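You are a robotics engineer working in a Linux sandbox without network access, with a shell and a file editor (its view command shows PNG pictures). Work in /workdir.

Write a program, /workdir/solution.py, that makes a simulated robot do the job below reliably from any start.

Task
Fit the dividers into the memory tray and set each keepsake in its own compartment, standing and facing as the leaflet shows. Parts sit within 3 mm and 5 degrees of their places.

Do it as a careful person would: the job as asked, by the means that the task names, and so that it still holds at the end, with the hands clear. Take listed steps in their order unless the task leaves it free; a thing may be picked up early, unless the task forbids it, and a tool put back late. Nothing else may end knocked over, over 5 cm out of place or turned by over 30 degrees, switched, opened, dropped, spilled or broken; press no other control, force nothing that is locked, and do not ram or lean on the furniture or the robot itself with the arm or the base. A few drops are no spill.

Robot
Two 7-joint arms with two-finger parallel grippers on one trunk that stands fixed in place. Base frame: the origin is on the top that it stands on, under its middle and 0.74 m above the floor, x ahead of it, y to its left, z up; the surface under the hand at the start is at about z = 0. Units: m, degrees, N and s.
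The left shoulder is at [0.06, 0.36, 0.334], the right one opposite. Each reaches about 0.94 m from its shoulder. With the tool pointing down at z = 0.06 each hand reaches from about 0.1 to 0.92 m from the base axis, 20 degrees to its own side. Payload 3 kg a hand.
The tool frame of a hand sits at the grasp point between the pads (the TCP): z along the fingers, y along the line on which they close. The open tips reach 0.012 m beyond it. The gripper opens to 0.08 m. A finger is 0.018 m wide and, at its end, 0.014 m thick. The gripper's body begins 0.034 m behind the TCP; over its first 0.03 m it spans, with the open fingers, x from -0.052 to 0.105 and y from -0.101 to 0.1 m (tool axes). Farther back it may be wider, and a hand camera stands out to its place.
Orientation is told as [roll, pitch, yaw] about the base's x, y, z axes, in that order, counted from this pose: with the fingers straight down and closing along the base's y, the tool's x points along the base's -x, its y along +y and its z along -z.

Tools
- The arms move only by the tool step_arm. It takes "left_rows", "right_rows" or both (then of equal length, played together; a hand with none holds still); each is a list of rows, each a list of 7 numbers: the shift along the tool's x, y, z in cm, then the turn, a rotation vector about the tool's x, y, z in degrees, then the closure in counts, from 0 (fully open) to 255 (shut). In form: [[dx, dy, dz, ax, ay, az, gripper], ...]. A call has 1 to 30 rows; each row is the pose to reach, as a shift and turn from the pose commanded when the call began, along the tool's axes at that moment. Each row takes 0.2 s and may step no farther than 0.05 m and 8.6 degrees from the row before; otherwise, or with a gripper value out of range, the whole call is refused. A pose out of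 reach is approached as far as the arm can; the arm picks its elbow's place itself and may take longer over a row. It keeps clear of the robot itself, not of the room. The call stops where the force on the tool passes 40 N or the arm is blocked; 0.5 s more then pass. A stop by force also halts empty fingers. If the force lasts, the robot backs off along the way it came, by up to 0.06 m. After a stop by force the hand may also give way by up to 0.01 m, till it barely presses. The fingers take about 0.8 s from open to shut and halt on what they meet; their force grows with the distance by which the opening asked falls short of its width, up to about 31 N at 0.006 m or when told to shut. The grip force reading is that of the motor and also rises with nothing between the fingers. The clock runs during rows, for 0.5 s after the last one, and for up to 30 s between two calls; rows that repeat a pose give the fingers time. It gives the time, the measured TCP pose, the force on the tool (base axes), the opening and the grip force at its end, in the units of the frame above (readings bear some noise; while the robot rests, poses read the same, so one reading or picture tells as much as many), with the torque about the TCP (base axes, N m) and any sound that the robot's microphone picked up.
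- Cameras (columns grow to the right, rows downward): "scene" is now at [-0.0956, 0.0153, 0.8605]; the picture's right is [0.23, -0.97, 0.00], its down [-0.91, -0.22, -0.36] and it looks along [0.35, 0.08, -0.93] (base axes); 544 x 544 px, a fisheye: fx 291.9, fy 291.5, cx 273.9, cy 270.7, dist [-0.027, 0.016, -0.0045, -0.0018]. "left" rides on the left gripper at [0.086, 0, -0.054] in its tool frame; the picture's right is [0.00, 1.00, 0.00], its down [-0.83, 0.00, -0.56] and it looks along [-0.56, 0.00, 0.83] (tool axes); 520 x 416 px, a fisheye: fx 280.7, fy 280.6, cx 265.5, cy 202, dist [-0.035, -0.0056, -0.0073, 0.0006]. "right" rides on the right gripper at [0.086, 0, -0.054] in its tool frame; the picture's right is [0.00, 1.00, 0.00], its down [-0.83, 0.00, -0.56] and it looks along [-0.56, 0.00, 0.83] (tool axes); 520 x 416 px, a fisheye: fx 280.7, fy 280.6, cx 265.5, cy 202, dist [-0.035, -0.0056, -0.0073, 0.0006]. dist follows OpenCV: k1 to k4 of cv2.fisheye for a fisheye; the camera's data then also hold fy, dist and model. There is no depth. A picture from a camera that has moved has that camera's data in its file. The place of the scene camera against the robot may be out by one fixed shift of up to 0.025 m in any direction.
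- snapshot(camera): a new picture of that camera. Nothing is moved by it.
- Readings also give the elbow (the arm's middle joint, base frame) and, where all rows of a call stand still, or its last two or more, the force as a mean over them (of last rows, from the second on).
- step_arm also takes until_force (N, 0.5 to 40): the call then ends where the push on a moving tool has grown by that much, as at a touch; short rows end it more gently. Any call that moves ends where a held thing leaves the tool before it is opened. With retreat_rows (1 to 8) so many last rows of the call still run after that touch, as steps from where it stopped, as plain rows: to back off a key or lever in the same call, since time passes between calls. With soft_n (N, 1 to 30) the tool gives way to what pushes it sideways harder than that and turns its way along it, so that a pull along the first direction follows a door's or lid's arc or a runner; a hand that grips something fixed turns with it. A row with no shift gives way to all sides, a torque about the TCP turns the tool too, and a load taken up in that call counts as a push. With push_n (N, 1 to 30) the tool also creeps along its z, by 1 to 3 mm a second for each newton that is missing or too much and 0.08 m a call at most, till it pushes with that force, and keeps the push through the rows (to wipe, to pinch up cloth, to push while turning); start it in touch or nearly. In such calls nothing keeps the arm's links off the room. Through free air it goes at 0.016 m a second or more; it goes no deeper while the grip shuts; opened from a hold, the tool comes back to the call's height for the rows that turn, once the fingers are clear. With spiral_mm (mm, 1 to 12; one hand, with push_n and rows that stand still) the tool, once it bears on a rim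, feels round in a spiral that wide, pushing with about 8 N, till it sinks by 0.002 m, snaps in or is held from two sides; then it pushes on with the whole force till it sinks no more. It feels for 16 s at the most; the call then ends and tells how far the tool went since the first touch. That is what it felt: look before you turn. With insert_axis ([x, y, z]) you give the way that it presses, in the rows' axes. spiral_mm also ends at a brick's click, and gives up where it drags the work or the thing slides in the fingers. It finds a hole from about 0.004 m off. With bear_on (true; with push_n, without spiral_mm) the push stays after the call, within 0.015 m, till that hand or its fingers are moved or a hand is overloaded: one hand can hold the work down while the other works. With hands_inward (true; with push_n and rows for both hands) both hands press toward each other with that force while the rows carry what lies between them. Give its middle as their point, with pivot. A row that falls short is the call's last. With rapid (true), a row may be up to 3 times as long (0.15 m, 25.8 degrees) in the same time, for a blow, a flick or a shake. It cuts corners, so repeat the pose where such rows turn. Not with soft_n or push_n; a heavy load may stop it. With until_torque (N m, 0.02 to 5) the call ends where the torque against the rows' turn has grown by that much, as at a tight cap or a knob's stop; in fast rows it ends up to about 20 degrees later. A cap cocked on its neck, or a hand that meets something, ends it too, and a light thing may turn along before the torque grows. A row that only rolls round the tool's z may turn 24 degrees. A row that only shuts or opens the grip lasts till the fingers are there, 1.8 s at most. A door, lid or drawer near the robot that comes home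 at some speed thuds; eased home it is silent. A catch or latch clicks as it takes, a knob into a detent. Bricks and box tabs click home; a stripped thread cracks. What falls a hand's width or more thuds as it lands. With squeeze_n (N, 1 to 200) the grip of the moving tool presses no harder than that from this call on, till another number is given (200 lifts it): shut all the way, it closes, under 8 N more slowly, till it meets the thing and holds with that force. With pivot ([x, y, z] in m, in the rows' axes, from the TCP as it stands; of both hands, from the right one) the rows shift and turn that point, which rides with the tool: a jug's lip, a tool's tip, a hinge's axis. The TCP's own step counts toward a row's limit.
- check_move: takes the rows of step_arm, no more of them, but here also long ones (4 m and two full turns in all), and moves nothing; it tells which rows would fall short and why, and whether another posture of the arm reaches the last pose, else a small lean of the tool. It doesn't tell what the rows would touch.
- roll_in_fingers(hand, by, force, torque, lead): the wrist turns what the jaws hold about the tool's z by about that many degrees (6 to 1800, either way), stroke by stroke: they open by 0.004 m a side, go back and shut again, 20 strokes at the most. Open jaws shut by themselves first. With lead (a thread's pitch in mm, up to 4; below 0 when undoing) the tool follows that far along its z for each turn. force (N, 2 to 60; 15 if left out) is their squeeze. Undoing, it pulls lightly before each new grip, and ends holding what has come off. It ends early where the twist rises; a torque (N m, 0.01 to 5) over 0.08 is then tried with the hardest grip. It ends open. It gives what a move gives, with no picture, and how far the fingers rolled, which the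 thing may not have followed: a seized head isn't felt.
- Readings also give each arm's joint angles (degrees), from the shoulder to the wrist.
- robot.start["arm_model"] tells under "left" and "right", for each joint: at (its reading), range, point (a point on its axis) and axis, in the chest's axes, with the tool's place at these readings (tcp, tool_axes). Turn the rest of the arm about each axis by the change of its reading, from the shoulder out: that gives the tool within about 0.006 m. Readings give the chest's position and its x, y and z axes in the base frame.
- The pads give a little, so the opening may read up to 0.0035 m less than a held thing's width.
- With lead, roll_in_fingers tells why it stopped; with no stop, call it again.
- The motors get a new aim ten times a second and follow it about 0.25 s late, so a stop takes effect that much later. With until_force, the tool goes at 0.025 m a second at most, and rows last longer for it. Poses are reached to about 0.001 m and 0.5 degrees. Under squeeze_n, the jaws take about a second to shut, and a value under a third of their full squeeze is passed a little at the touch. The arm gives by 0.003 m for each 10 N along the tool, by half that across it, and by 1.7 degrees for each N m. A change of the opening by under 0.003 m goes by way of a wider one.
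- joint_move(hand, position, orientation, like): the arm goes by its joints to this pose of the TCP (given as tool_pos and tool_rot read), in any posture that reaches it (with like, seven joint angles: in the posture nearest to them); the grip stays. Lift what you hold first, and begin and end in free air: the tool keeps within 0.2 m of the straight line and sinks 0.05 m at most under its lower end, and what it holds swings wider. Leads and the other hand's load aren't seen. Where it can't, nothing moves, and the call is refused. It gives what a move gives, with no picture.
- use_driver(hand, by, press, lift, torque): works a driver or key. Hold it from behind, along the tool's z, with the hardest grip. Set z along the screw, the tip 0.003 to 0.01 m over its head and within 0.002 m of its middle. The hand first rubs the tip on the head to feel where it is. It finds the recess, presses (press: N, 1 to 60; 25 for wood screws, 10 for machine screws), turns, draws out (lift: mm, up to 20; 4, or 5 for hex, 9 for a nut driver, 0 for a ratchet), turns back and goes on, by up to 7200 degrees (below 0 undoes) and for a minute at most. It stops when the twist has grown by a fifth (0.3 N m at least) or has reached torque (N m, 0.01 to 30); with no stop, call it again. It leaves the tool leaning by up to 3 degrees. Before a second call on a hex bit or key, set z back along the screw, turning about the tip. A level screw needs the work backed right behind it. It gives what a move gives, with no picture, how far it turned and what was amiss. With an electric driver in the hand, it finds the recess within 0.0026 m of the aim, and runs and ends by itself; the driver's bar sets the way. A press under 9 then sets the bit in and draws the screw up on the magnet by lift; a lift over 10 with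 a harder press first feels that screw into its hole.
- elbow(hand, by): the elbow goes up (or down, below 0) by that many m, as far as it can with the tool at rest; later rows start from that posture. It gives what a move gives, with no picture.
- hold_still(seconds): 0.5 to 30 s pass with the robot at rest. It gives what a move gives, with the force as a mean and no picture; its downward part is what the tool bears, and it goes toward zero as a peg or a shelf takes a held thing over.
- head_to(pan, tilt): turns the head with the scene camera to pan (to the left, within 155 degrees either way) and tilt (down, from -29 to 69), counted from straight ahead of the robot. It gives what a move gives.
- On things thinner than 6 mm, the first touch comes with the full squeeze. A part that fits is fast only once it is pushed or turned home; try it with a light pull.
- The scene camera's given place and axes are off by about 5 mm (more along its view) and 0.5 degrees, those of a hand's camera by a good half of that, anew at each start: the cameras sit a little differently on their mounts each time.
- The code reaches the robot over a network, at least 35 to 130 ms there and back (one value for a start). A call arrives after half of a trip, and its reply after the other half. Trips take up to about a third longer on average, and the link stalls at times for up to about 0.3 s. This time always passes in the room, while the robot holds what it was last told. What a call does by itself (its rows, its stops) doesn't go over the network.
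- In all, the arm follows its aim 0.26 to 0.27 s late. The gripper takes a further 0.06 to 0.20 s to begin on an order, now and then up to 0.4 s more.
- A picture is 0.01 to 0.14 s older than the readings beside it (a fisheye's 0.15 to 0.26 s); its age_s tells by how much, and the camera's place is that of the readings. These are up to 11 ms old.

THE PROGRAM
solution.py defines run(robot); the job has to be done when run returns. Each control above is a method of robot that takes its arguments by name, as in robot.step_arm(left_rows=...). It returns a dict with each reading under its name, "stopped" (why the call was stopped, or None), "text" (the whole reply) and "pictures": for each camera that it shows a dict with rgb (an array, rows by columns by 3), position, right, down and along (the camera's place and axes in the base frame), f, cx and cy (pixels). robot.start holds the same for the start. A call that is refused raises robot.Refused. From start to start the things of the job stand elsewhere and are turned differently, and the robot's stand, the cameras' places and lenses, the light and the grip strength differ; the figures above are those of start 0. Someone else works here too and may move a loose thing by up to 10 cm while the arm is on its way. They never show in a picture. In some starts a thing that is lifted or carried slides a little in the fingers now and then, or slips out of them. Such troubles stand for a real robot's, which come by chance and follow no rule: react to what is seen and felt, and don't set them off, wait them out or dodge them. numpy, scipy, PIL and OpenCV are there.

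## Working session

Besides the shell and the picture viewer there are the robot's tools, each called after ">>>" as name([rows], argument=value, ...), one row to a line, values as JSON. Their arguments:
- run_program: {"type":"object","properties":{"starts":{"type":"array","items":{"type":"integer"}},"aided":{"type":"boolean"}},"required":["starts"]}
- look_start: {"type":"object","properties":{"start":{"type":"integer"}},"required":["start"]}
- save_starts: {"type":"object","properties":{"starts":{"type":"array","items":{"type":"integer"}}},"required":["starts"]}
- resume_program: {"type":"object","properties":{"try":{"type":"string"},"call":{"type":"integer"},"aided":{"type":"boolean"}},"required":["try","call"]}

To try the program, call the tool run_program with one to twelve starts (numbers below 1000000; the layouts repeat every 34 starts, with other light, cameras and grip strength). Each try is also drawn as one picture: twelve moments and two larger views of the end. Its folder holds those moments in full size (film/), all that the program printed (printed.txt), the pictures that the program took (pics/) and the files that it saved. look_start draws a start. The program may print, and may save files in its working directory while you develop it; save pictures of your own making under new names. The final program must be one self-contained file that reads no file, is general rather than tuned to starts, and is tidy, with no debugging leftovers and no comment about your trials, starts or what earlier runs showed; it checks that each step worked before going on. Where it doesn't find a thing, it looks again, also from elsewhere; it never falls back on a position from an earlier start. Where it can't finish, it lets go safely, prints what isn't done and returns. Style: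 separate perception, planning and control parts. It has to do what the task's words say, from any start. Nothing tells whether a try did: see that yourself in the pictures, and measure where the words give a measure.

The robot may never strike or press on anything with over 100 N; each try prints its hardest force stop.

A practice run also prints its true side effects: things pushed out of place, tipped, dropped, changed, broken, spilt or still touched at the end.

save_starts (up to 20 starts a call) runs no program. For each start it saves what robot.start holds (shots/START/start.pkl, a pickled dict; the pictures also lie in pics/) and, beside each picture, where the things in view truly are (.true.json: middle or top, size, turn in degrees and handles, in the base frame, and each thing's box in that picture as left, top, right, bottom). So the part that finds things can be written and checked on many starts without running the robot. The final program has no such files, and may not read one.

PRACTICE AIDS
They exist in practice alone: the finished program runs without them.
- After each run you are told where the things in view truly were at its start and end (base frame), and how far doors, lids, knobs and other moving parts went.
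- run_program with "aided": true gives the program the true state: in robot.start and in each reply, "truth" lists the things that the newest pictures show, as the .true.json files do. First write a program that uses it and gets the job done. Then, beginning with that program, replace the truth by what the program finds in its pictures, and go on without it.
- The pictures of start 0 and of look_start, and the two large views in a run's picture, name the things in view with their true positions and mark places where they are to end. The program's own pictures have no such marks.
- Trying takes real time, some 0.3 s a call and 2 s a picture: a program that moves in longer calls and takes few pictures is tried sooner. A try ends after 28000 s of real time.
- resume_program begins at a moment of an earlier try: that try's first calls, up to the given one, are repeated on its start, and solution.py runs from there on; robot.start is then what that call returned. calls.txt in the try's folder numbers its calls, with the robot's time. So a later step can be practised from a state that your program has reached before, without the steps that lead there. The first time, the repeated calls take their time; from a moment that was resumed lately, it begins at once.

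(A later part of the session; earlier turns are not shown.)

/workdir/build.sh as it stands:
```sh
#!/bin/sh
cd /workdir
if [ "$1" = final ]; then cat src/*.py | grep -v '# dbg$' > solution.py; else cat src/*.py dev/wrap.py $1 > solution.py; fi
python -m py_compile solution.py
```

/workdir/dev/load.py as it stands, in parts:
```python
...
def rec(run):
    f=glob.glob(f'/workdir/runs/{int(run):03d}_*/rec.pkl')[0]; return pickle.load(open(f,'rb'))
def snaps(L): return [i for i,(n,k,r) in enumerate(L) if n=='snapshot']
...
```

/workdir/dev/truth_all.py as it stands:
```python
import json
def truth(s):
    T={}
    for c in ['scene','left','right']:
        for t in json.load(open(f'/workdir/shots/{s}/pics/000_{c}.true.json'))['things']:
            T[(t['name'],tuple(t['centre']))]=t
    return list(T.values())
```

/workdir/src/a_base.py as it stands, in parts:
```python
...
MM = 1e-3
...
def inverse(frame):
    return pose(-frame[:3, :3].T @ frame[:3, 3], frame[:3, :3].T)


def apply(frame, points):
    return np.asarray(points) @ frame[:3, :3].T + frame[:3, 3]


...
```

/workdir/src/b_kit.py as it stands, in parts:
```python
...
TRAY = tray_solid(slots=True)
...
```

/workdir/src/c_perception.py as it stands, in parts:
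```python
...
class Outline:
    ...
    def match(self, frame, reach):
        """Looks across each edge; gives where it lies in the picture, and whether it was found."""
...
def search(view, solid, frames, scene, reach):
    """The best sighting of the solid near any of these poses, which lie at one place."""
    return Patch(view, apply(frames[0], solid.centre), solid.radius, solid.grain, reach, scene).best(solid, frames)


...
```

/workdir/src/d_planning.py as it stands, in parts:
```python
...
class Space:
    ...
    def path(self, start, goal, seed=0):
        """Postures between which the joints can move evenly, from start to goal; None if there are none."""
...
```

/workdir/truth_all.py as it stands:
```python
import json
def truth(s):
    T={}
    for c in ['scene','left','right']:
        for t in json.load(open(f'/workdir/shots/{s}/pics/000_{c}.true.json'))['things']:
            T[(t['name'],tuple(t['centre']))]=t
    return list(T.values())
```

View /workdir/pics/m.png

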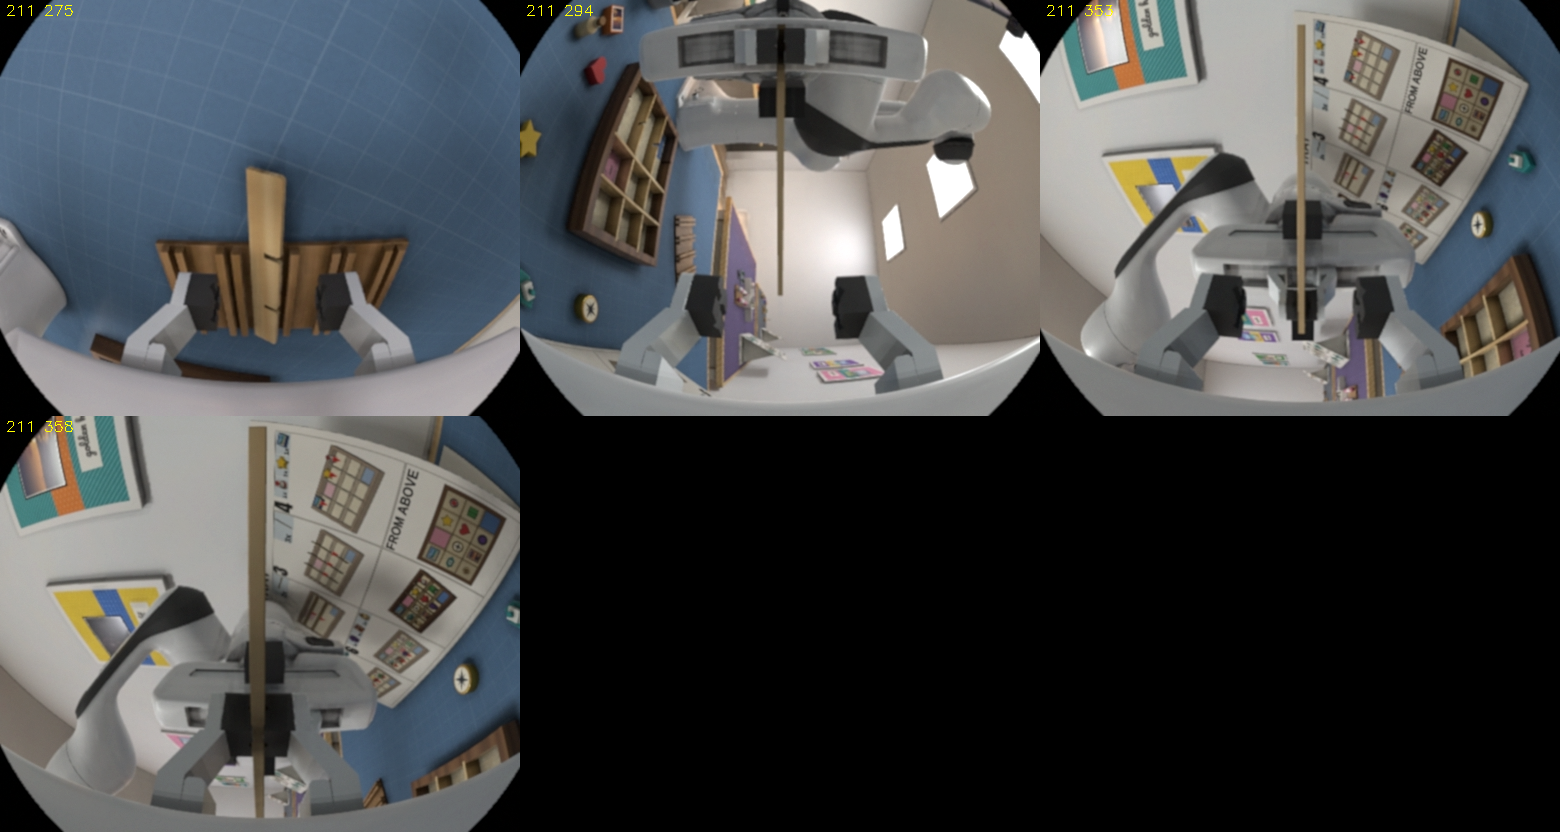

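```bash
cd /workdir && sed -i 's/^DROP_DIVIDERS, DROP_KEEPSAKES, ONLY, TILTED = .*/DROP_DIVIDERS, DROP_KEEPSAKES, ONLY, TILTED = 2, 4, "keepsakes", 0/' dev/x17.py && ./build.sh dev/x17.py
```

```text
(no output)
```

>>> run_program(starts=[300,301,302,303,304,305,306,307,308,309,310,311], aided=true)

```text
start 300: the program ran to its end; ended at 1022 s after 687 calls; force stops 0; side effects: none; picture: runs/034_start300/film.png
truly, at the start (base frame, m): memory tray middle [0.336, 0.11, 0.017], turned -90.0 degrees; long divider middle [0.41, 0.432, 0.018], turned -67.0 degrees; long divider middle [0.449, 0.448, 0.018], turned -67.0 degrees; short divider middle [0.294, 0.383, 0.018], turned -67.0 degrees; short divider middle [0.333, 0.399, 0.018], turned -67.0 degrees; short divider middle [0.372, 0.415, 0.018], turned -67.0 degrees; beach photo block middle [0.463, -0.186, 0.009], turned -58.0 degrees; yellow star middle [0.308, -0.181, 0.008], turned -53.0 degrees; toy lighthouse middle [0.386, -0.244, 0.023], turned 65.0 degrees; toy boat middle [0.101, -0.238, 0.015], turned 120.0 degrees; brass compass middle [0.174, 0.178, 0.008], turned -67.0 degrees; heart keepsake middle [0.314, -0.285, 0.008], turned 165.0 degrees; toy beach hut middle [0.491, 0.014, 0.017], turned 16.0 degrees; sand bottle middle [0.494, 0.202, 0.021], turned -167.0 degrees; sunset photo block middle [0.419, -0.093, 0.009], turned 83.0 degrees; toy pail middle [0.208, -0.183, 0.014], turned 148.0 degrees
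truly, at the end (base frame, m): memory tray middle [0.334, 0.112, 0.017], turned -90.0 degrees; long divider middle [0.365, 0.112, 0.022], turned -90.0 degrees; long divider middle [0.303, 0.113, 0.022], turned -90.0 degrees; short divider middle [0.334, 0.174, 0.022], turned 0.0 degrees; short divider middle [0.334, 0.112, 0.022], turned 0.0 degrees; short divider middle [0.334, 0.05, 0.022], turned 0.0 degrees; beach photo block middle [0.463, -0.186, 0.009], turned -58.0 degrees; yellow star middle [0.397, 0.082, 0.018], turned -18.0 degrees; toy lighthouse middle [0.395, 0.018, 0.033], turned 110.0 degrees; toy boat middle [0.101, -0.238, 0.015], turned 120.0 degrees; brass compass middle [0.333, 0.144, 0.018], turned -91.0 degrees; heart keepsake middle [0.314, -0.285, 0.008], turned 165.0 degrees; toy beach hut middle [0.491, 0.014, 0.017], turned 16.0 degrees; sand bottle middle [0.494, 0.202, 0.021], turned -167.0 degrees; sunset photo block middle [0.419, -0.093, 0.009], turned 83.0 degrees; toy pail middle [0.271, 0.081, 0.023], turned 153.0 degrees
[687] fitted +++++-++-+----+ | real 1044 {'head_to': 0, 'joint_move': 186, 'snapshot': 175, 'step_arm': 348, 'check_move': 7, 'hold_still': 16}

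start 301: the program ran to its end; ended at 1116 s after 621 calls; force stops 0; side effects: none; picture: runs/034_start301/film.png
truly, at the start (base frame, m): memory tray middle [0.329, 0.223, 0.017], turned -90.0 degrees; long divider middle [0.405, 0.518, 0.018], turned -105.0 degrees; long divider middle [0.445, 0.507, 0.018], turned -105.0 degrees; short divider middle [0.283, 0.549, 0.018], turned -105.0 degrees; short divider middle [0.323, 0.539, 0.018], turned -105.0 degrees; short divider middle [0.364, 0.528, 0.018], turned -105.0 degrees; beach photo block middle [0.313, -0.227, 0.009], turned 73.0 degrees; yellow star middle [0.586, -0.024, 0.008], turned 6.0 degrees; toy lighthouse middle [0.475, 0.096, 0.023], turned 152.0 degrees; toy boat middle [0.502, -0.205, 0.015], turned -85.0 degrees; brass compass middle [0.296, -0.008, 0.008], turned -127.0 degrees; heart keepsake middle [0.109, -0.124, 0.008], turned -178.0 degrees; toy beach hut middle [0.495, -0.001, 0.017], turned 46.0 degrees; sand bottle middle [0.108, -0.056, 0.021], turned -86.0 degrees; sunset photo block middle [0.226, 0.024, 0.009], turned 110.0 degrees; toy pail middle [0.412, 0.015, 0.014], turned -9.0 degrees
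truly, at the end (base frame, m): memory tray middle [0.328, 0.225, 0.017], turned -90.0 degrees; long divider middle [0.296, 0.225, 0.022], turned 90.0 degrees; long divider middle [0.359, 0.225, 0.022], turned -90.0 degrees; short divider middle [0.328, 0.287, 0.022], turned -180.0 degrees; short divider middle [0.328, 0.225, 0.022], turned -180.0 degrees; short divider middle [0.327, 0.163, 0.022], turned -180.0 degrees; beach photo block middle [0.389, 0.318, 0.018], turned -90.0 degrees; yellow star middle [0.586, -0.024, 0.008], turned 6.0 degrees; toy lighthouse middle [0.22, -0.001, 0.023], turned -142.0 degrees; toy boat middle [0.502, -0.205, 0.015], turned -85.0 degrees; brass compass middle [0.333, 0.213, 0.027], turned 175.0 degrees; heart keepsake middle [0.256, 0.131, 0.018], turned 113.0 degrees; toy beach hut middle [0.495, -0.001, 0.017], turned 46.0 degrees; sand bottle middle [0.108, -0.056, 0.021], turned -86.0 degrees; sunset photo block middle [0.301, -0.119, 0.009], turned 135.0 degrees; toy pail middle [0.325, 0.121, 0.023], turned -23.0 degrees
[621] fitted ++++++--------- | real 1233 {'head_to': 0, 'joint_move': 211, 'snapshot': 129, 'step_arm': 314, 'check_move': 7, 'hold_still': 28}

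start 302: the program ran to its end; ended at 1266 s after 830 calls; force stops 0; side effects: none; picture: runs/034_start302/film.png
truly, at the start (base frame, m): memory tray middle [0.35, 0.097, 0.017], turned -97.0 degrees; long divider middle [0.414, 0.388, 0.018], turned -90.0 degrees; long divider middle [0.456, 0.388, 0.018], turned -90.0 degrees; short divider middle [0.288, 0.387, 0.018], turned -90.0 degrees; short divider middle [0.33, 0.388, 0.018], turned -90.0 degrees; short divider middle [0.372, 0.388, 0.018], turned -90.0 degrees; beach photo block middle [0.156, -0.008, 0.009], turned 153.0 degrees; yellow star middle [0.438, -0.174, 0.008], turned 153.0 degrees; toy lighthouse middle [0.311, -0.221, 0.023], turned 101.0 degrees; toy boat middle [0.19, -0.226, 0.015], turned 42.0 degrees; brass compass middle [0.243, -0.121, 0.008], turned 128.0 degrees; heart keepsake middle [0.275, -0.327, 0.008], turned -38.0 degrees; toy beach hut middle [0.146, 0.142, 0.017], turned -86.0 degrees; sand bottle middle [0.478, -0.107, 0.021], turned -84.0 degrees; sunset photo block middle [0.125, -0.125, 0.009], turned -105.0 degrees; toy pail middle [0.538, -0.272, 0.014], turned -32.0 degrees
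truly, at the end (base frame, m): memory tray middle [0.348, 0.097, 0.017], turned -96.0 degrees; long divider middle [0.317, 0.1, 0.022], turned -96.0 degrees; long divider middle [0.378, 0.094, 0.022], turned -96.0 degrees; short divider middle [0.354, 0.159, 0.022], turned -6.0 degrees; short divider middle [0.348, 0.097, 0.022], turned -6.0 degrees; short divider middle [0.341, 0.035, 0.022], turned -6.0 degrees; beach photo block middle [0.156, -0.008, 0.009], turned 153.0 degrees; yellow star middle [0.406, 0.058, 0.018], turned -168.0 degrees; toy lighthouse middle [0.399, -0.003, 0.033], turned -110.0 degrees; toy boat middle [0.358, 0.189, 0.025], turned 82.0 degrees; brass compass middle [0.243, -0.121, 0.008], turned 128.0 degrees; heart keepsake middle [0.275, -0.327, 0.008], turned -38.0 degrees; toy beach hut middle [0.146, 0.142, 0.017], turned -86.0 degrees; sand bottle middle [0.295, 0.196, 0.03], turned -105.0 degrees; sunset photo block middle [0.125, -0.125, 0.009], turned -105.0 degrees; toy pail middle [0.538, -0.272, 0.014], turned -32.0 degrees
[830] fitted +++++-+++---+-- | real 1241 {'head_to': 0, 'joint_move': 223, 'snapshot': 186, 'step_arm': 412, 'check_move': 12, 'hold_still': 25}

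start 303: the program ran to its end; ended at 1138 s after 704 calls; force stops 0; side effects: none; picture: runs/034_start303/film.png
truly, at the start (base frame, m): memory tray middle [0.351, -0.033, 0.017], turned -82.0 degrees; long divider middle [0.341, 0.303, 0.018], turned -75.0 degrees; long divider middle [0.381, 0.314, 0.018], turned -75.0 degrees; short divider middle [0.219, 0.272, 0.018], turned -75.0 degrees; short divider middle [0.259, 0.282, 0.018], turned -75.0 degrees; short divider middle [0.3, 0.293, 0.018], turned -75.0 degrees; beach photo block middle [0.407, -0.227, 0.009], turned 100.0 degrees; yellow star middle [0.251, -0.387, 0.008], turned 150.0 degrees; toy lighthouse middle [0.537, -0.286, 0.023], turned -99.0 degrees; toy boat middle [0.329, -0.462, 0.015], turned -100.0 degrees; brass compass middle [0.22, -0.226, 0.008], turned -135.0 degrees; heart keepsake middle [0.154, -0.014, 0.008], turned 69.0 degrees; toy beach hut middle [0.469, -0.272, 0.017], turned 64.0 degrees; sand bottle middle [0.504, -0.133, 0.021], turned 96.0 degrees; sunset photo block middle [0.319, -0.276, 0.009], turned 104.0 degrees; toy pail middle [0.138, -0.204, 0.014], turned -44.0 degrees
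truly, at the end (base frame, m): memory tray middle [0.35, -0.034, 0.017], turned -83.0 degrees; long divider middle [0.319, -0.038, 0.022], turned -83.0 degrees; long divider middle [0.38, -0.03, 0.022], turned -83.0 degrees; short divider middle [0.342, 0.028, 0.022], turned 7.0 degrees; short divider middle [0.35, -0.034, 0.022], turned -173.0 degrees; short divider middle [0.358, -0.095, 0.022], turned 7.0 degrees; beach photo block middle [0.399, 0.067, 0.018], turned -82.0 degrees; yellow star middle [0.251, -0.387, 0.008], turned 150.0 degrees; toy lighthouse middle [0.423, -0.118, 0.033], turned -44.0 degrees; toy boat middle [0.329, -0.462, 0.015], turned -100.0 degrees; brass compass middle [0.22, -0.226, 0.008], turned -135.0 degrees; heart keepsake middle [0.355, -0.065, 0.018], turned 98.0 degrees; toy beach hut middle [0.469, -0.272, 0.017], turned 64.0 degrees; sand bottle middle [0.504, -0.133, 0.021], turned 96.0 degrees; sunset photo block middle [0.284, -0.011, 0.018], turned -83.0 degrees; toy pail middle [0.138, -0.204, 0.014], turned -44.0 degrees
[704] fitted ++++++-+--+--+- | real 1102 {'head_to': 0, 'joint_move': 196, 'snapshot': 167, 'step_arm': 406, 'check_move': 9, 'hold_still': 22}

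start 304: the program ran to its end; ended at 1581 s after 934 calls; force stops 0; side effects: none; picture: runs/034_start304/film.png
truly, at the start (base frame, m): memory tray middle [0.288, -0.193, 0.017], turned -92.0 degrees; long divider middle [0.282, 0.116, 0.018], turned -87.0 degrees; long divider middle [0.324, 0.118, 0.018], turned -87.0 degrees; short divider middle [0.156, 0.111, 0.018], turned -87.0 degrees; short divider middle [0.198, 0.112, 0.018], turned -87.0 degrees; short divider middle [0.24, 0.114, 0.018], turned -87.0 degrees; beach photo block middle [0.287, -0.514, 0.009], turned -45.0 degrees; yellow star middle [0.111, -0.169, 0.008], turned -159.0 degrees; toy lighthouse middle [0.483, -0.26, 0.023], turned 122.0 degrees; toy boat middle [0.251, -0.418, 0.015], turned -91.0 degrees; brass compass middle [0.236, -0.624, 0.008], turned 176.0 degrees; heart keepsake middle [0.372, -0.534, 0.008], turned 5.0 degrees; toy beach hut middle [0.51, -0.374, 0.017], turned -24.0 degrees; sand bottle middle [0.398, -0.378, 0.021], turned 111.0 degrees; sunset photo block middle [0.375, -0.605, 0.009], turned 30.0 degrees; toy pail middle [0.481, -0.452, 0.014], turned -71.0 degrees
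truly, at the end (base frame, m): memory tray middle [0.287, -0.193, 0.017], turned -92.0 degrees; long divider middle [0.256, -0.192, 0.022], turned -92.0 degrees; long divider middle [0.318, -0.195, 0.022], turned 88.0 degrees; short divider middle [0.289, -0.131, 0.022], turned 178.0 degrees; short divider middle [0.287, -0.194, 0.022], turned 178.0 degrees; short divider middle [0.284, -0.255, 0.022], turned -2.0 degrees; beach photo block middle [0.287, -0.514, 0.009], turned -45.0 degrees; yellow star middle [0.346, -0.228, 0.018], turned -56.0 degrees; toy lighthouse middle [0.483, -0.26, 0.023], turned 122.0 degrees; toy boat middle [0.29, -0.101, 0.025], turned -91.0 degrees; brass compass middle [0.236, -0.624, 0.008], turned 176.0 degrees; heart keepsake middle [0.285, -0.224, 0.018], turned -93.0 degrees; toy beach hut middle [0.51, -0.374, 0.017], turned -24.0 degrees; sand bottle middle [0.283, -0.171, 0.022], turned 180.0 degrees; sunset photo block middle [0.375, -0.605, 0.009], turned 30.0 degrees; toy pail middle [0.481, -0.452, 0.014], turned -71.0 degrees
[934] fitted +++++-+-+-+---- | real 1445 {'head_to': 0, 'joint_move': 325, 'snapshot': 202, 'step_arm': 378, 'check_move': 6, 'hold_still': 18}

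start 305: the program ran to its end; ended at 1897 s after 1035 calls; force stops 0; side effects: none; picture: runs/034_start305/film.png
truly, at the start (base frame, m): memory tray middle [0.359, 0.064, 0.017], turned 96.0 degrees; long divider middle [0.369, 0.36, 0.018], turned -95.0 degrees; long divider middle [0.411, 0.356, 0.018], turned -95.0 degrees; short divider middle [0.244, 0.372, 0.018], turned -95.0 degrees; short divider middle [0.286, 0.368, 0.018], turned -95.0 degrees; short divider middle [0.327, 0.364, 0.018], turned -95.0 degrees; beach photo block middle [0.365, -0.181, 0.009], turned -118.0 degrees; yellow star middle [0.486, -0.181, 0.008], turned 106.0 degrees; toy lighthouse middle [0.492, -0.113, 0.023], turned 100.0 degrees; toy boat middle [0.53, -0.291, 0.015], turned 111.0 degrees; brass compass middle [0.257, -0.141, 0.008], turned -107.0 degrees; heart keepsake middle [0.393, -0.288, 0.008], turned -172.0 degrees; toy beach hut middle [0.147, -0.089, 0.017], turned -108.0 degrees; sand bottle middle [0.515, -0.035, 0.021], turned -138.0 degrees; sunset photo block middle [0.249, -0.356, 0.009], turned 122.0 degrees; toy pail middle [0.324, -0.271, 0.014], turned -132.0 degrees
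truly, at the end (base frame, m): 
[1035] fitted ++-++---------- | real 1534 {'head_to': 0, 'joint_move': 132, 'snapshot': 128, 'step_arm': 964, 'check_move': 8, 'hold_still': 109}

start 306: the program ran to its end; ended at 1069 s after 627 calls; force stops 0; side effects: none; picture: runs/034_start306/film.png
truly, at the start (base frame, m): memory tray middle [0.322, 0.126, 0.017], turned -90.0 degrees; long divider middle [0.416, 0.465, 0.018], turned -61.0 degrees; long divider middle [0.452, 0.486, 0.018], turned -61.0 degrees; short divider middle [0.306, 0.404, 0.018], turned -61.0 degrees; short divider middle [0.343, 0.424, 0.018], turned -61.0 degrees; short divider middle [0.379, 0.445, 0.018], turned -61.0 degrees; beach photo block middle [0.51, -0.023, 0.009], turned 32.0 degrees; yellow star middle [0.535, -0.155, 0.008], turned -66.0 degrees; toy lighthouse middle [0.491, 0.121, 0.023], turned 137.0 degrees; toy boat middle [0.278, -0.289, 0.015], turned 113.0 degrees; brass compass middle [0.328, -0.093, 0.008], turned -16.0 degrees; toy beach hut middle [0.285, -0.197, 0.017], turned -138.0 degrees; sand bottle middle [0.102, 0.152, 0.021], turned -15.0 degrees; sunset photo block middle [0.045, -0.185, 0.009], turned -150.0 degrees; toy pail middle [0.156, 0.018, 0.014], turned -79.0 degrees; tray leaflet middle [0.675, 0.107, 0.133], turned -94.0 degrees
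truly, at the end (base frame, m): memory tray middle [0.321, 0.126, 0.017], turned -89.0 degrees; long divider middle [0.353, 0.127, 0.022], turned -89.0 degrees; long divider middle [0.291, 0.126, 0.022], turned -89.0 degrees; short divider middle [0.321, 0.189, 0.022], turned 1.0 degrees; short divider middle [0.322, 0.126, 0.022], turned 1.0 degrees; short divider middle [0.323, 0.064, 0.022], turned -179.0 degrees; beach photo block middle [0.388, 0.158, 0.018], turned 91.0 degrees; yellow star middle [0.383, 0.099, 0.018], turned -17.0 degrees; toy lighthouse middle [0.381, -0.119, 0.023], turned 135.0 degrees; toy boat middle [0.278, -0.289, 0.015], turned 113.0 degrees; brass compass middle [0.325, 0.026, 0.018], turned 9.0 degrees; heart keepsake middle [0.321, 0.096, 0.018], turned -89.0 degrees; toy beach hut middle [0.285, -0.197, 0.017], turned -138.0 degrees; sand bottle middle [0.102, 0.152, 0.021], turned -15.0 degrees; sunset photo block middle [0.045, -0.185, 0.009], turned -150.0 degrees; toy pail middle [0.156, 0.018, 0.014], turned -79.0 degrees
[627] fitted +++++-+---+---- | real 1105 {'head_to': 0, 'joint_move': 177, 'snapshot': 145, 'step_arm': 349, 'check_move': 6, 'hold_still': 22}

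start 307: the program ran to its end; ended at 1014 s after 645 calls; force stops 0; side effects: none; picture: runs/034_start307/film.png
truly, at the start (base frame, m): memory tray middle [0.352, 0.242, 0.017], turned -1.0 degrees; long divider middle [0.391, 0.498, 0.018], turned -89.0 degrees; long divider middle [0.433, 0.498, 0.018], turned -89.0 degrees; short divider middle [0.265, 0.496, 0.018], turned -89.0 degrees; short divider middle [0.307, 0.496, 0.018], turned -89.0 degrees; short divider middle [0.349, 0.497, 0.018], turned -89.0 degrees; beach photo block middle [0.103, -0.019, 0.009], turned 172.0 degrees; yellow star middle [0.346, -0.141, 0.008], turned 49.0 degrees; toy lighthouse middle [0.303, -0.058, 0.023], turned -73.0 degrees; toy boat middle [0.384, -0.061, 0.015], turned 41.0 degrees; brass compass middle [0.364, 0.041, 0.008], turned -20.0 degrees; heart keepsake middle [0.284, 0.076, 0.008], turned 44.0 degrees; toy beach hut middle [0.512, -0.014, 0.017], turned -100.0 degrees; sand bottle middle [0.185, 0.157, 0.021], turned -170.0 degrees; sunset photo block middle [0.177, 0.015, 0.009], turned -152.0 degrees; toy pail middle [0.059, -0.177, 0.014], turned -82.0 degrees
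truly, at the end (base frame, m): memory tray middle [0.352, 0.241, 0.017], turned -1.0 degrees; long divider middle [0.352, 0.21, 0.022], turned -1.0 degrees; long divider middle [0.352, 0.272, 0.022], turned 179.0 degrees; short divider middle [0.29, 0.242, 0.022], turned -91.0 degrees; short divider middle [0.414, 0.241, 0.022], turned -90.0 degrees; short divider middle [0.352, 0.241, 0.022], turned -91.0 degrees; beach photo block middle [0.103, -0.019, 0.009], turned 172.0 degrees; yellow star middle [0.383, 0.305, 0.018], turned -1.0 degrees; toy lighthouse middle [0.446, 0.302, 0.033], turned -163.0 degrees; toy boat middle [0.259, 0.243, 0.025], turned 178.0 degrees; brass compass middle [0.34, 0.039, 0.008], turned 0.0 degrees; heart keepsake middle [0.31, 0.186, 0.027], turned 106.0 degrees; toy beach hut middle [0.512, -0.014, 0.017], turned -100.0 degrees; sand bottle middle [0.26, -0.08, 0.021], turned 76.0 degrees; sunset photo block middle [0.177, 0.015, 0.009], turned -152.0 degrees; toy pail middle [0.059, -0.177, 0.014], turned -82.0 degrees
[645] fitted +++++-+++------ | real 1074 {'head_to': 0, 'joint_move': 190, 'snapshot': 153, 'step_arm': 318, 'check_move': 7, 'hold_still': 20}

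start 308: the program ran to its end; ended at 1005 s after 651 calls; force stops 0; side effects: none; picture: runs/034_start308/film.png
truly, at the start (base frame, m): memory tray middle [0.325, 0.185, 0.017], turned -93.0 degrees; long divider middle [0.437, 0.487, 0.018], turned -97.0 degrees; long divider middle [0.479, 0.482, 0.018], turned -97.0 degrees; short divider middle [0.312, 0.502, 0.018], turned -97.0 degrees; short divider middle [0.354, 0.497, 0.018], turned -97.0 degrees; short divider middle [0.395, 0.492, 0.018], turned -97.0 degrees; beach photo block middle [0.507, -0.09, 0.009], turned 149.0 degrees; yellow star middle [0.142, -0.209, 0.008], turned -168.0 degrees; toy lighthouse middle [0.42, -0.047, 0.023], turned 170.0 degrees; toy boat middle [0.141, 0.014, 0.015], turned 63.0 degrees; brass compass middle [0.488, 0.12, 0.008], turned 20.0 degrees; heart keepsake middle [0.392, -0.177, 0.008], turned -170.0 degrees; toy beach hut middle [0.284, 0.009, 0.017], turned -70.0 degrees; sand bottle middle [0.494, 0.057, 0.021], turned 14.0 degrees; sunset photo block middle [0.245, -0.073, 0.009], turned -136.0 degrees; toy pail middle [0.315, -0.061, 0.014], turned 23.0 degrees
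truly, at the end (base frame, m): memory tray middle [0.323, 0.186, 0.017], turned -93.0 degrees; long divider middle [0.293, 0.188, 0.022], turned 87.0 degrees; long divider middle [0.355, 0.185, 0.022], turned 87.0 degrees; short divider middle [0.327, 0.249, 0.022], turned 177.0 degrees; short divider middle [0.324, 0.186, 0.022], turned 177.0 degrees; short divider middle [0.321, 0.125, 0.022], turned -3.0 degrees; beach photo block middle [0.391, 0.276, 0.018], turned -93.0 degrees; yellow star middle [0.142, -0.209, 0.008], turned -168.0 degrees; toy lighthouse middle [0.42, -0.047, 0.023], turned 170.0 degrees; toy boat middle [0.141, 0.014, 0.015], turned 63.0 degrees; brass compass middle [0.488, 0.12, 0.008], turned 20.0 degrees; heart keepsake middle [0.323, 0.156, 0.018], turned -93.0 degrees; toy beach hut middle [0.32, 0.094, 0.026], turned 87.0 degrees; sand bottle middle [0.494, 0.057, 0.021], turned 14.0 degrees; sunset photo block middle [0.263, 0.221, 0.018], turned -93.0 degrees; toy pail middle [0.315, -0.061, 0.014], turned 23.0 degrees
[651] fitted ++++++----++-+- | real 986 {'head_to': 0, 'joint_move': 184, 'snapshot': 159, 'step_arm': 317, 'check_move': 8, 'hold_still': 20}

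start 309: the program ran to its end; ended at 984 s after 640 calls; force stops 1, the hardest at 40 N; side effects: none; picture: runs/034_start309/film.png
truly, at the start (base frame, m): memory tray middle [0.4, 0.052, 0.017], turned -101.0 degrees; long divider middle [0.366, 0.4, 0.018], turned -80.0 degrees; long divider middle [0.407, 0.407, 0.018], turned -80.0 degrees; short divider middle [0.242, 0.377, 0.018], turned -80.0 degrees; short divider middle [0.283, 0.385, 0.018], turned -80.0 degrees; short divider middle [0.324, 0.392, 0.018], turned -80.0 degrees; beach photo block middle [0.267, -0.387, 0.009], turned 110.0 degrees; yellow star middle [0.331, -0.314, 0.008], turned -6.0 degrees; toy lighthouse middle [0.178, -0.067, 0.023], turned 151.0 degrees; toy boat middle [0.379, -0.41, 0.015], turned -161.0 degrees; brass compass middle [0.226, -0.217, 0.008], turned 131.0 degrees; heart keepsake middle [0.204, -0.131, 0.008], turned 131.0 degrees; toy beach hut middle [0.076, -0.195, 0.017], turned -100.0 degrees; sand bottle middle [0.086, -0.065, 0.021], turned 112.0 degrees; sunset photo block middle [0.436, -0.235, 0.009], turned -42.0 degrees; toy pail middle [0.342, -0.176, 0.014], turned 82.0 degrees
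truly, at the end (base frame, m): memory tray middle [0.396, 0.054, 0.017], turned -102.0 degrees; long divider middle [0.366, 0.06, 0.022], turned -102.0 degrees; long divider middle [0.427, 0.047, 0.022], turned -102.0 degrees; short divider middle [0.409, 0.114, 0.022], turned 168.0 degrees; short divider middle [0.396, 0.053, 0.022], turned -12.0 degrees; short divider middle [0.384, -0.007, 0.022], turned -12.0 degrees; beach photo block middle [0.267, -0.387, 0.009], turned 110.0 degrees; yellow star middle [0.331, -0.314, 0.008], turned -6.0 degrees; toy lighthouse middle [0.178, -0.067, 0.023], turned 151.0 degrees; toy boat middle [0.416, 0.145, 0.025], turned -103.0 degrees; brass compass middle [0.226, -0.217, 0.008], turned 131.0 degrees; heart keepsake middle [0.39, 0.022, 0.018], turned -102.0 degrees; toy beach hut middle [0.076, -0.195, 0.017], turned -100.0 degrees; sand bottle middle [0.353, 0.157, 0.03], turned 90.0 degrees; sunset photo block middle [0.341, 0.096, 0.018], turned -102.0 degrees; toy pail middle [0.342, -0.176, 0.014], turned 82.0 degrees
[640] fitted +++++---+-+-++- | real 1008 {'head_to': 0, 'joint_move': 171, 'snapshot': 171, 'step_arm': 330, 'check_move': 9, 'hold_still': 20}

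start 310: the program ran to its end; ended at 996 s after 650 calls; force stops 0; side effects: none; picture: runs/034_start310/film.png
truly, at the start (base frame, m): memory tray middle [0.373, 0.21, 0.017], turned 172.0 degrees; long divider middle [0.364, 0.569, 0.018], turned -70.0 degrees; long divider middle [0.403, 0.584, 0.018], turned -70.0 degrees; short divider middle [0.245, 0.526, 0.018], turned -70.0 degrees; short divider middle [0.285, 0.54, 0.018], turned -70.0 degrees; short divider middle [0.324, 0.555, 0.018], turned -70.0 degrees; beach photo block middle [0.32, -0.205, 0.009], turned -130.0 degrees; yellow star middle [0.157, -0.022, 0.008], turned -142.0 degrees; toy lighthouse middle [0.36, -0.137, 0.023], turned 101.0 degrees; toy boat middle [0.287, -0.073, 0.015], turned -32.0 degrees; brass compass middle [0.088, -0.214, 0.008], turned -66.0 degrees; heart keepsake middle [0.471, 0.03, 0.008], turned 41.0 degrees; toy beach hut middle [0.227, 0.029, 0.017], turned 163.0 degrees; sand bottle middle [0.332, -0.007, 0.021], turned -105.0 degrees; sunset photo block middle [0.146, 0.177, 0.009], turned 81.0 degrees; toy pail middle [0.157, -0.195, 0.014], turned 155.0 degrees
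truly, at the end (base frame, m): memory tray middle [0.374, 0.213, 0.017], turned 172.0 degrees; long divider middle [0.37, 0.183, 0.022], turned -8.0 degrees; long divider middle [0.379, 0.244, 0.022], turned -8.0 degrees; short divider middle [0.436, 0.204, 0.022], turned -99.0 degrees; short divider middle [0.374, 0.213, 0.022], turned -98.0 degrees; short divider middle [0.313, 0.222, 0.022], turned 82.0 degrees; beach photo block middle [0.455, 0.139, 0.018], turned 170.0 degrees; yellow star middle [0.157, -0.022, 0.008], turned -142.0 degrees; toy lighthouse middle [0.36, -0.137, 0.023], turned 101.0 degrees; toy boat middle [0.287, -0.073, 0.015], turned -32.0 degrees; brass compass middle [0.088, -0.214, 0.008], turned -66.0 degrees; heart keepsake middle [0.344, 0.218, 0.018], turned 171.0 degrees; toy beach hut middle [0.227, 0.029, 0.017], turned 163.0 degrees; sand bottle middle [0.475, 0.262, 0.03], turned -163.0 degrees; sunset photo block middle [0.146, 0.177, 0.009], turned 81.0 degrees; toy pail middle [0.352, 0.278, 0.023], turned -72.0 degrees
[650] fitted ++++++----+-+-+ | real 1034 {'head_to': 0, 'joint_move': 214, 'snapshot': 154, 'step_arm': 335, 'check_move': 8, 'hold_still': 17}

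start 311: the program ran to its end; ended at 1277 s after 810 calls; force stops 0; side effects: none; picture: runs/034_start311/film.png
truly, at the start (base frame, m): memory tray middle [0.357, 0.218, 0.017], turned -90.0 degrees; long divider middle [0.45, 0.51, 0.018], turned -91.0 degrees; long divider middle [0.492, 0.509, 0.018], turned -91.0 degrees; short divider middle [0.324, 0.513, 0.018], turned -91.0 degrees; short divider middle [0.366, 0.512, 0.018], turned -91.0 degrees; short divider middle [0.408, 0.511, 0.018], turned -91.0 degrees; beach photo block middle [0.611, 0.024, 0.009], turned 55.0 degrees; yellow star middle [0.457, -0.191, 0.008], turned 61.0 degrees; toy lighthouse middle [0.308, 0.033, 0.023], turned 87.0 degrees; toy boat middle [0.535, 0.003, 0.015], turned 118.0 degrees; brass compass middle [0.232, 0.04, 0.008], turned 38.0 degrees; heart keepsake middle [0.174, 0.313, 0.008], turned -99.0 degrees; toy beach hut middle [0.503, 0.155, 0.017], turned -50.0 degrees; sand bottle middle [0.459, 0.023, 0.021], turned 8.0 degrees; sunset photo block middle [0.021, -0.101, 0.009], turned -141.0 degrees; toy pail middle [0.371, -0.079, 0.014], turned 150.0 degrees
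truly, at the end (base frame, m): memory tray middle [0.355, 0.217, 0.017], turned -89.0 degrees; long divider middle [0.386, 0.217, 0.022], turned -89.0 degrees; long divider middle [0.325, 0.216, 0.022], turned 91.0 degrees; short divider middle [0.355, 0.278, 0.022], turned 1.0 degrees; short divider middle [0.356, 0.217, 0.022], turned -179.0 degrees; short divider middle [0.356, 0.155, 0.022], turned -179.0 degrees; beach photo block middle [0.611, 0.024, 0.009], turned 55.0 degrees; yellow star middle [0.415, 0.184, 0.018], turned 127.0 degrees; toy lighthouse middle [0.301, -0.042, 0.023], turned 56.0 degrees; toy boat middle [0.355, 0.31, 0.025], turned 89.0 degrees; brass compass middle [0.232, 0.04, 0.008], turned 38.0 degrees; heart keepsake middle [0.356, 0.186, 0.018], turned -90.0 degrees; toy beach hut middle [0.419, 0.116, 0.023], turned 67.0 degrees; sand bottle middle [0.299, -0.162, 0.021], turned 8.0 degrees; sunset photo block middle [0.021, -0.101, 0.009], turned -141.0 degrees; toy pail middle [0.371, -0.079, 0.014], turned 150.0 degrees
[810] fitted +++++-+-+-+---- | real 1251 {'head_to': 0, 'joint_move': 250, 'snapshot': 175, 'step_arm': 358, 'check_move': 8, 'hold_still': 19}
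```

```bash
cd /workdir && ./build.sh; for s in 301 304 306 307 311; do echo "== $s"; awk '/DROP/ && !/divider/ {on=1} on' runs/034_start$s/notes.txt | grep -E "^\[[0-9]+\] [a-z ]+: |DROP|locate| False |nudge" | grep -v "slipped out" | sed -E 's/ +/ /g; s/\[ /[/g; s/ \]/]/g' | cut -c1-100; done
```

```text
== 301
[375] DROP heart 0.85
[393] locate heart [256.8 131.1 18.5] -67 tilt 0 c3.2 v1.00 e0.87 s-0.5 4
[393] sunset photo left 3.1 False 34 [0. 0. 19.] 0 0 0
[413] stop: stopped in row 10 (left hand): the force on the tool changed by as much as was asked; th
[415] stop: stopped in row 3 (left hand): the force on the tool changed by as much as was asked; the
[419] compass left 3.0 False 36 [0. 0. 19.] 0 0 0
[436] stop: stopped in row 10 (left hand): the force on the tool changed by as much as was asked; th
[438] stop: stopped in row 3 (left hand): the force on the tool changed by as much as was asked; the
[442] heart: no hand can get at it
[460] DROP pail 0.76
[476] locate pail [324.3 120.6 24.] -98 tilt 0 c3.2 v1.00 e0.75 s-0.6 4
[476] compass left 2.8 False 36 [0. 0. 19.] 0 0 0
[496] stop: stopped in row 10 (left hand): the force on the tool changed by as much as was asked; th
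[498] stop: stopped in row 2 (left hand): the force on the tool changed by as much as was asked; the
[502] lighthouse right 2.6 False 22 [0. 0. 28.] 0 0 0
[522] stop: stopped in row 10 (right hand): the force on the tool changed by as much as was asked; t
[524] stop: stopped in row 2 (right hand): the force on the tool changed by as much as was asked; th
[528] pail: no hand can get at it
[542] DROP compass 0.84
[558] locate compass [332.8 212.5 28.] -6 tilt 94 c2.0 v0.95 e0.85 s-0.3 4
[558] compass: no hand can get at it
[575] DROP beach photo 0.06
[591] locate beach photo [314.6 -206.2 9.6] 69 tilt 0 c3.1 v1.00 e0.83 s-1.4 4
== 304
[440] DROP sand bottle 0.86
[456] locate sand bottle [278. -161.1 20.5] 47 tilt 94 c1.1 v1.00 e0.49 s1.2 4
[466] locate sand bottle [264.1 -103.2 22.2] 178 tilt 90 c0.7 v0.83 e0.61 s1.5 4
[476] locate sand bottle [326.1 -106.7 18.9] 8 tilt 92 c0.6 v0.78 e0.57 s2.9 4
[489] locate sand bottle [289.4 -173.1 21.8] -149 tilt 84 c1.0 v0.98 e0.51 s2.0 4
[492] locate sand bottle [196.6 -313.7 49.9] 2 tilt 138 c1.0 v0.30 e0.66 s0.6 1
[505] locate sand bottle [323.9 -225.4 22.2] -167 tilt 93 c0.6 v0.84 e0.58 s2.0 4
[514] locate sand bottle [261.1 -219.6 19.1] 175 tilt 98 c0.7 v0.84 e0.57 s2.7 4
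[527] locate sand bottle [261. -286.1 24.2] 0 tilt 108 c0.5 v0.91 e0.57 s1.3 4
[536] locate sand bottle [321. -289.4 20.7] 5 tilt 95 c0.6 v0.81 e0.56 s2.0 4
[548] locate sand bottle [380.5 -601.6 8.] 94 tilt 98 c-0.2 v0.55 e0.19 s7.3 4
[562] locate sand bottle [318.8 119.3 23.6] 112 tilt 10 c-0.2 v0.92 e0.43 s2.8 4
[582] locate sand bottle [321.7 -288.9 20.2] -164 tilt 103 c0.6 v0.79 e0.57 s1.9 4
[607] locate sand bottle [306.8 66.4 11.] -79 tilt 2 c-0.1 v0.87 e0.00 s9.7 4
[617] locate sand bottle [264.4 83.2 20.7] -56 tilt 21 c0.1 v0.78 e0.38 s2.5 4
[633] locate sand bottle [208. -124.2 9.4] -173 tilt 92 c0.6 v0.70 e0.44 s4.1 4
[646] locate sand bottle [443.4 114.1 116.1] 19 tilt 125 c0.0 v0.00 e0.16 s-83.1 4
[671] sand bottle: it is nowhere to be seen
[686] DROP heart 0.82
[707] locate heart [309.4 -315.3 42.5] 18 tilt 0 c2.1 v0.93 e0.83 s-0.5 4
[735] heart nudge left 0.5
[741] stop: stopped in row 11 (left hand): the force on the tool changed by as much as was asked; th
[742] stop: stopped in row 3 (left hand): the force on the tool changed by as much as was asked; the
[764] DROP boat 0.18
[786] locate boat [255.1 -387.3 16.] -101 tilt 0 c4.0 v1.00 e0.87 s-1.3 4
[834] DROP star 0.69
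[849] locate star [460.5 -64.7 16.9] 30 tilt 90 c4.2 v1.00 e0.94 s-0.0 4
[849] star right 7.6 False 38 [-7. 2. 15.] 42 35 13
[870] stop: stopped in row 9 (right hand): the force on the tool changed by as much as was asked; th
[872] stop: stopped in row 4 (right hand): the force on the tool changed by as much as was asked; th
[889] locate star [464.8 41.1 8.9] -65 tilt 0 c4.0 v1.00 e0.80 s-1.3 4
[920] star nudge left 0.5
[926] stop: stopped in row 8 (left hand): the force on the tool changed by as much as was asked; the
[927] stop: stopped in row 5 (left hand): the force on the tool changed by as much as was asked; the
== 306
[365] DROP compass 0.74
[381] locate compass [325.1 26.3 18.6] -107 tilt 178 c3.3 v0.99 e0.87 s-0.2 4
[381] compass: no hand can get at it
[395] DROP star 0.63
[410] locate star [461.8 -33.1 8.9] -1 tilt 0 c4.5 v1.00 e0.83 s-1.3 4
[438] star nudge right 1.0
[444] stop: stopped in row 8 (right hand): the force on the tool changed by as much as was asked; th
[445] stop: stopped in row 4 (right hand): the force on the tool changed by as much as was asked; th
[449] star nudge right 0.6
[455] stop: stopped in row 11 (right hand): the force on the tool changed by as much as was asked; t
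[456] stop: stopped in row 2 (right hand): the force on the tool changed by as much as was asked; th
[460] heart left 5.8 False 33 [7. 0. 19.] 35 35 0
[466] heart: it lies otherwise than was thought
[467] heart left 6.1 False 33 [1. 8. 19.] 42 42 0
[485] stop: stopped in row 10 (left hand): the force on the tool changed by as much as was asked; th
[487] stop: stopped in row 2 (left hand): the force on the tool changed by as much as was asked; the
[508] DROP heart 0.13
[526] locate heart [379.2 -108.6 8.5] -173 tilt 0 c4.4 v1.00 e0.87 s-0.5 4
[557] heart nudge right 0.6
[563] stop: stopped in row 11 (right hand): the force on the tool changed by as much as was asked; t
[564] stop: stopped in row 5 (right hand): the force on the tool changed by as much as was asked; th
[582] DROP beach photo 0.88
[598] locate beach photo [388.6 158.2 19.6] 91 tilt 0 c2.3 v0.95 e0.73 s-1.4 4
[598] lighthouse left 1.7 False 22 [0. 0. 28.] 0 0 0
[618] stop: stopped in row 10 (left hand): the force on the tool changed by as much as was asked; th
[620] stop: stopped in row 3 (left hand): the force on the tool changed by as much as was asked; the
[624] beach photo: no hand can get at it
== 307
[361] DROP lighthouse 0.51
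[379] locate lighthouse [357.1 77.9 23.8] -146 tilt 0 c3.9 v1.00 e0.85 s-0.7 4
[425] DROP star 0.39
[441] locate star [354.2 -6.6 8.9] 116 tilt 0 c3.8 v1.00 e0.85 s-1.3 4
[468] star nudge right 0.6
[474] stop: stopped in row 9 (right hand): the force on the tool changed by as much as was asked; th
[475] stop: stopped in row 4 (right hand): the force on the tool changed by as much as was asked; th
[493] DROP heart 0.83
[509] locate heart [310.2 186.1 26.1] -74 tilt 90 c3.9 v0.93 e0.92 s-0.2 4
[509] sand bottle right 3.4 False 25 [2. 0. 21.] 15 15 0
[528] stop: stopped in row 10 (right hand): the force on the tool changed by as much as was asked; t
[530] stop: stopped in row 3 (right hand): the force on the tool changed by as much as was asked; th
[534] compass right 1.9 False 36 [0. 0. 19.] 0 0 0
[551] stop: stopped in row 10 (right hand): the force on the tool changed by as much as was asked; t
[553] stop: stopped in row 2 (right hand): the force on the tool changed by as much as was asked; th
[557] heart: no hand can get at it
[561] boat: it isn't where it was
[577] locate boat [328.5 -64.5 16.] -147 tilt 0 c3.7 v1.00 e0.79 s-1.3 4
[594] DROP boat 0.45
[611] locate boat [305.3 43.3 16.] 40 tilt 0 c4.1 v1.00 e0.81 s-1.3 4
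[637] stop: stopped in row 6 (right hand): the force on the tool changed by as much as was asked; th
== 311
[434] DROP heart 0.34
[450] locate heart [253. 278.8 42.5] -105 tilt 0 c3.8 v1.00 e0.85 s-0.5 4
[456] heart: it isn't where it was
[469] locate heart [252.9 278.8 42.5] -106 tilt 0 c3.2 v1.00 e0.80 s-0.5 4
[510] DROP boat 0.72
[526] locate boat [419.4 197.1 20.8] 180 tilt 91 c2.9 v0.96 e0.80 s-0.2 4
[526] boat right 9.9 False 16 [0. -7. 32.] 24 56 11
[539] stop: stopped (right hand): the held thing left the tool; the commanded pose is now the measur
[557] locate boat [330.3 -87.3 10.4] -44 tilt 114 c4.5 v1.00 e0.89 s-1.8 4
[557] boat right 13.6 False 41 [0. -8. 10.] 35 56 23
[596] locate boat [264.6 -155.5 16.] -46 tilt 0 c4.0 v1.00 e0.87 s-1.3 4
[628] stop: stopped in row 7 (right hand): the force on the tool changed by as much as was asked; th
[657] stop: stopped in row 7 (right hand): the force on the tool changed by as much as was asked; th
[677] DROP star 0.34
[692] locate star [445. -99.6 8.9] 136 tilt 0 c4.0 v1.00 e0.79 s-1.3 4
[720] star nudge right 0.6
[725] stop: stopped in row 9 (right hand): the force on the tool changed by as much as was asked; th
[726] stop: stopped in row 3 (right hand): the force on the tool changed by as much as was asked; th
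[744] DROP beach hut 0.76
[759] locate beach hut [418.4 116.3 23.6] -113 tilt 144 c4.2 v0.99 e0.84 s-0.3 4
[759] sand bottle left 1.6 False 25 [0. 0. 21.] 0 0 0
[779] stop: stopped in row 10 (left hand): the force on the tool changed by as much as was asked; th
[781] stop: stopped in row 3 (left hand): the force on the tool changed by as much as was asked; the
[785] lighthouse left 2.5 False 22 [0. 0. 28.] 0 0 0
[801] stop: stopped in row 16 (left hand): the force on the tool changed by as much as was asked; th
[803] stop: stopped in row 2 (left hand): the force on the tool changed by as much as was asked; the
[807] beach hut: no hand can get at it
```

```bash
cd /workdir && cat > dev/t_slips2.py <<'EOF'
exec(open('/workdir/dev/load.py').read())
import re
tot=0
for d in sorted(glob.glob('/workdir/runs/0*')):
    if not os.path.exists(d+'/notes.txt') or int(os.path.basename(d)[:3])<14: continue
    txt=open(d+'/notes.txt').read().split('\n'); tot+=1
    ev=[]
    for k,l in enumerate(txt):
        m=re.match(r'\[(\d+)\] ([a-z ]+): it slipped',l)
        if m and 'travel' not in l and not any('DROP' in q for q in txt[max(0,k-4):k]): ev.append((int(m[1]),m[2],k))
    if not ev: continue
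    L=pickle.load(open(d+'/rec.pkl','rb'))
    for i,name,k in ev:
        g=[re.match(r'\[(\d+)\]',q)[1] for q in txt[:k] if 'gripped' in q]; h=[re.search('left|right',q)[0] for q in txt[:k] if re.match(r'\[\d+\] [a-z ]+ (left|right) ',q)][-1]
        g=int(g[-1]); s=[j for j in snaps(L) if j<=i][-1]; b=L[s][2].get('belief')
        if not b: continue
        tray=b['poses'][0]
        j=next(j for j in range(g,i+1) if isinstance(L[j][2],dict) and (L[j][2].get(h+'_grip_width',1)<0.0012 or 'left the tool' in (L[j][2].get('stopped') or '')))
        p=np.array(L[j][2][h+'_tool_pos']); p0=np.array(L[g][2][h+'_tool_pos'])
        loc=[q for q in txt[k:] if 'locate' in q]
        land=np.array(re.search(r'\[([-\d. ]+)\]',loc[0].split('locate')[1])[1].split(),float)*MM if loc else None
        out=lambda q:round(1000*(np.abs(apply(inverse(tray),q)[:2])-TRAY.high[:2]).max())
        print(os.path.basename(d),name,L[j][0],'dt',round(L[j][2]['t']-L[g][2]['t'],1),'z',round(p[2]*1000),'moved',round(np.linalg.norm((p-p0)[:2])*1000),'outside',out(p),'landed',None if land is None else out(land))
    del L
print(tot)
EOF
python dev/t_slips2.py
```

```text
Traceback (most recent call last):
  File "/workdir/dev/t_slips2.py", line 12, in <module>
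    L=pickle.load(open(d+'/rec.pkl','rb'))
                  ~~~~^^^^^^^^^^^^^^^^^^^
FileNotFoundError: [Errno 2] No such file or directory: '/workdir/runs/020_start35/rec.pkl'
```

```bash
cd /workdir && sed -i "s#os.path.exists(d+'/notes.txt')#os.path.exists(d+'/rec.pkl')#" dev/t_slips2.py && python dev/t_slips2.py; df -h /workdir | tail -1
```

```text
023_start73 short divider joint_move dt 5.1 z 105 moved 155 outside 13 landed None
023_start77 short divider step_arm dt 1.6 z 51 moved 0 outside 104 landed None
027_start105 lighthouse step_arm dt 1.3 z 36 moved 2 outside 32 landed 28
027_start109 short divider step_arm dt 3.7 z 103 moved 38 outside 314 landed 255
027_start109 pail step_arm dt 1.8 z 48 moved 1 outside 278 landed 284
027_start113 lighthouse step_arm dt 2.5 z 69 moved 1 outside 13 landed 17
028_start148 sunset photo joint_move dt 6.5 z 104 moved 261 outside -27 landed 46
029_start149 long divider step_arm dt 9.8 z 62 moved 339 outside -66 landed -66
030_start153 compass step_arm dt 2.4 z 38 moved 0 outside 67 landed 67
030_start155 beach hut joint_move dt 6.4 z 122 moved 333 outside -43 landed 116
030_start183 long divider step_arm dt 3.0 z 103 moved 1 outside 194 landed 276
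030_start183 short divider joint_move dt 5.0 z 106 moved 214 outside 118 landed -12
030_start183 short divider step_arm dt 2.7 z 68 moved 0 outside 52 landed None
031_start157 long divider step_arm dt 30.3 z 58 moved 341 outside -72 landed -73
031_start157 long divider joint_move dt 30.6 z 183 moved 288 outside 152 landed 106
031_start157 heart step_arm dt 3.2 z 94 moved 15 outside 339 landed 355
031_start161 heart step_arm dt 1.5 z 37 moved 0 outside 239 landed 241
031_start166 compass joint_move dt 4.8 z 104 moved 274 outside -103 landed -10
032_start207 short divider step_arm dt 3.1 z 104 moved 1 outside 179 landed 183
032_start207 beach hut joint_move dt 5.3 z 123 moved 344 outside -42 landed 79
032_start237 sunset photo joint_move dt 5.2 z 99 moved 109 outside 177 landed 258
033_start211 short divider step_arm dt 3.4 z 106 moved 38 outside 312 landed 236
033_start211 boat step_arm dt 3.0 z 74 moved 2 outside 82 landed 80
033_start213 beach hut joint_move dt 5.5 z 124 moved 303 outside -43 landed -58
033_start215 compass step_arm dt 3.4 z 93 moved 1 outside 94 landed 91
033_start215 sunset photo step_arm dt 3.0 z 94 moved 1 outside 169 landed 188
033_start220 compass joint_move dt 5.1 z 103 moved 304 outside -104 landed -29
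034_start311 boat joint_move dt 7.5 z 110 moved 312 outside 192 landed 168
105
/dev/vda        252G   14G   68G  17% /
```

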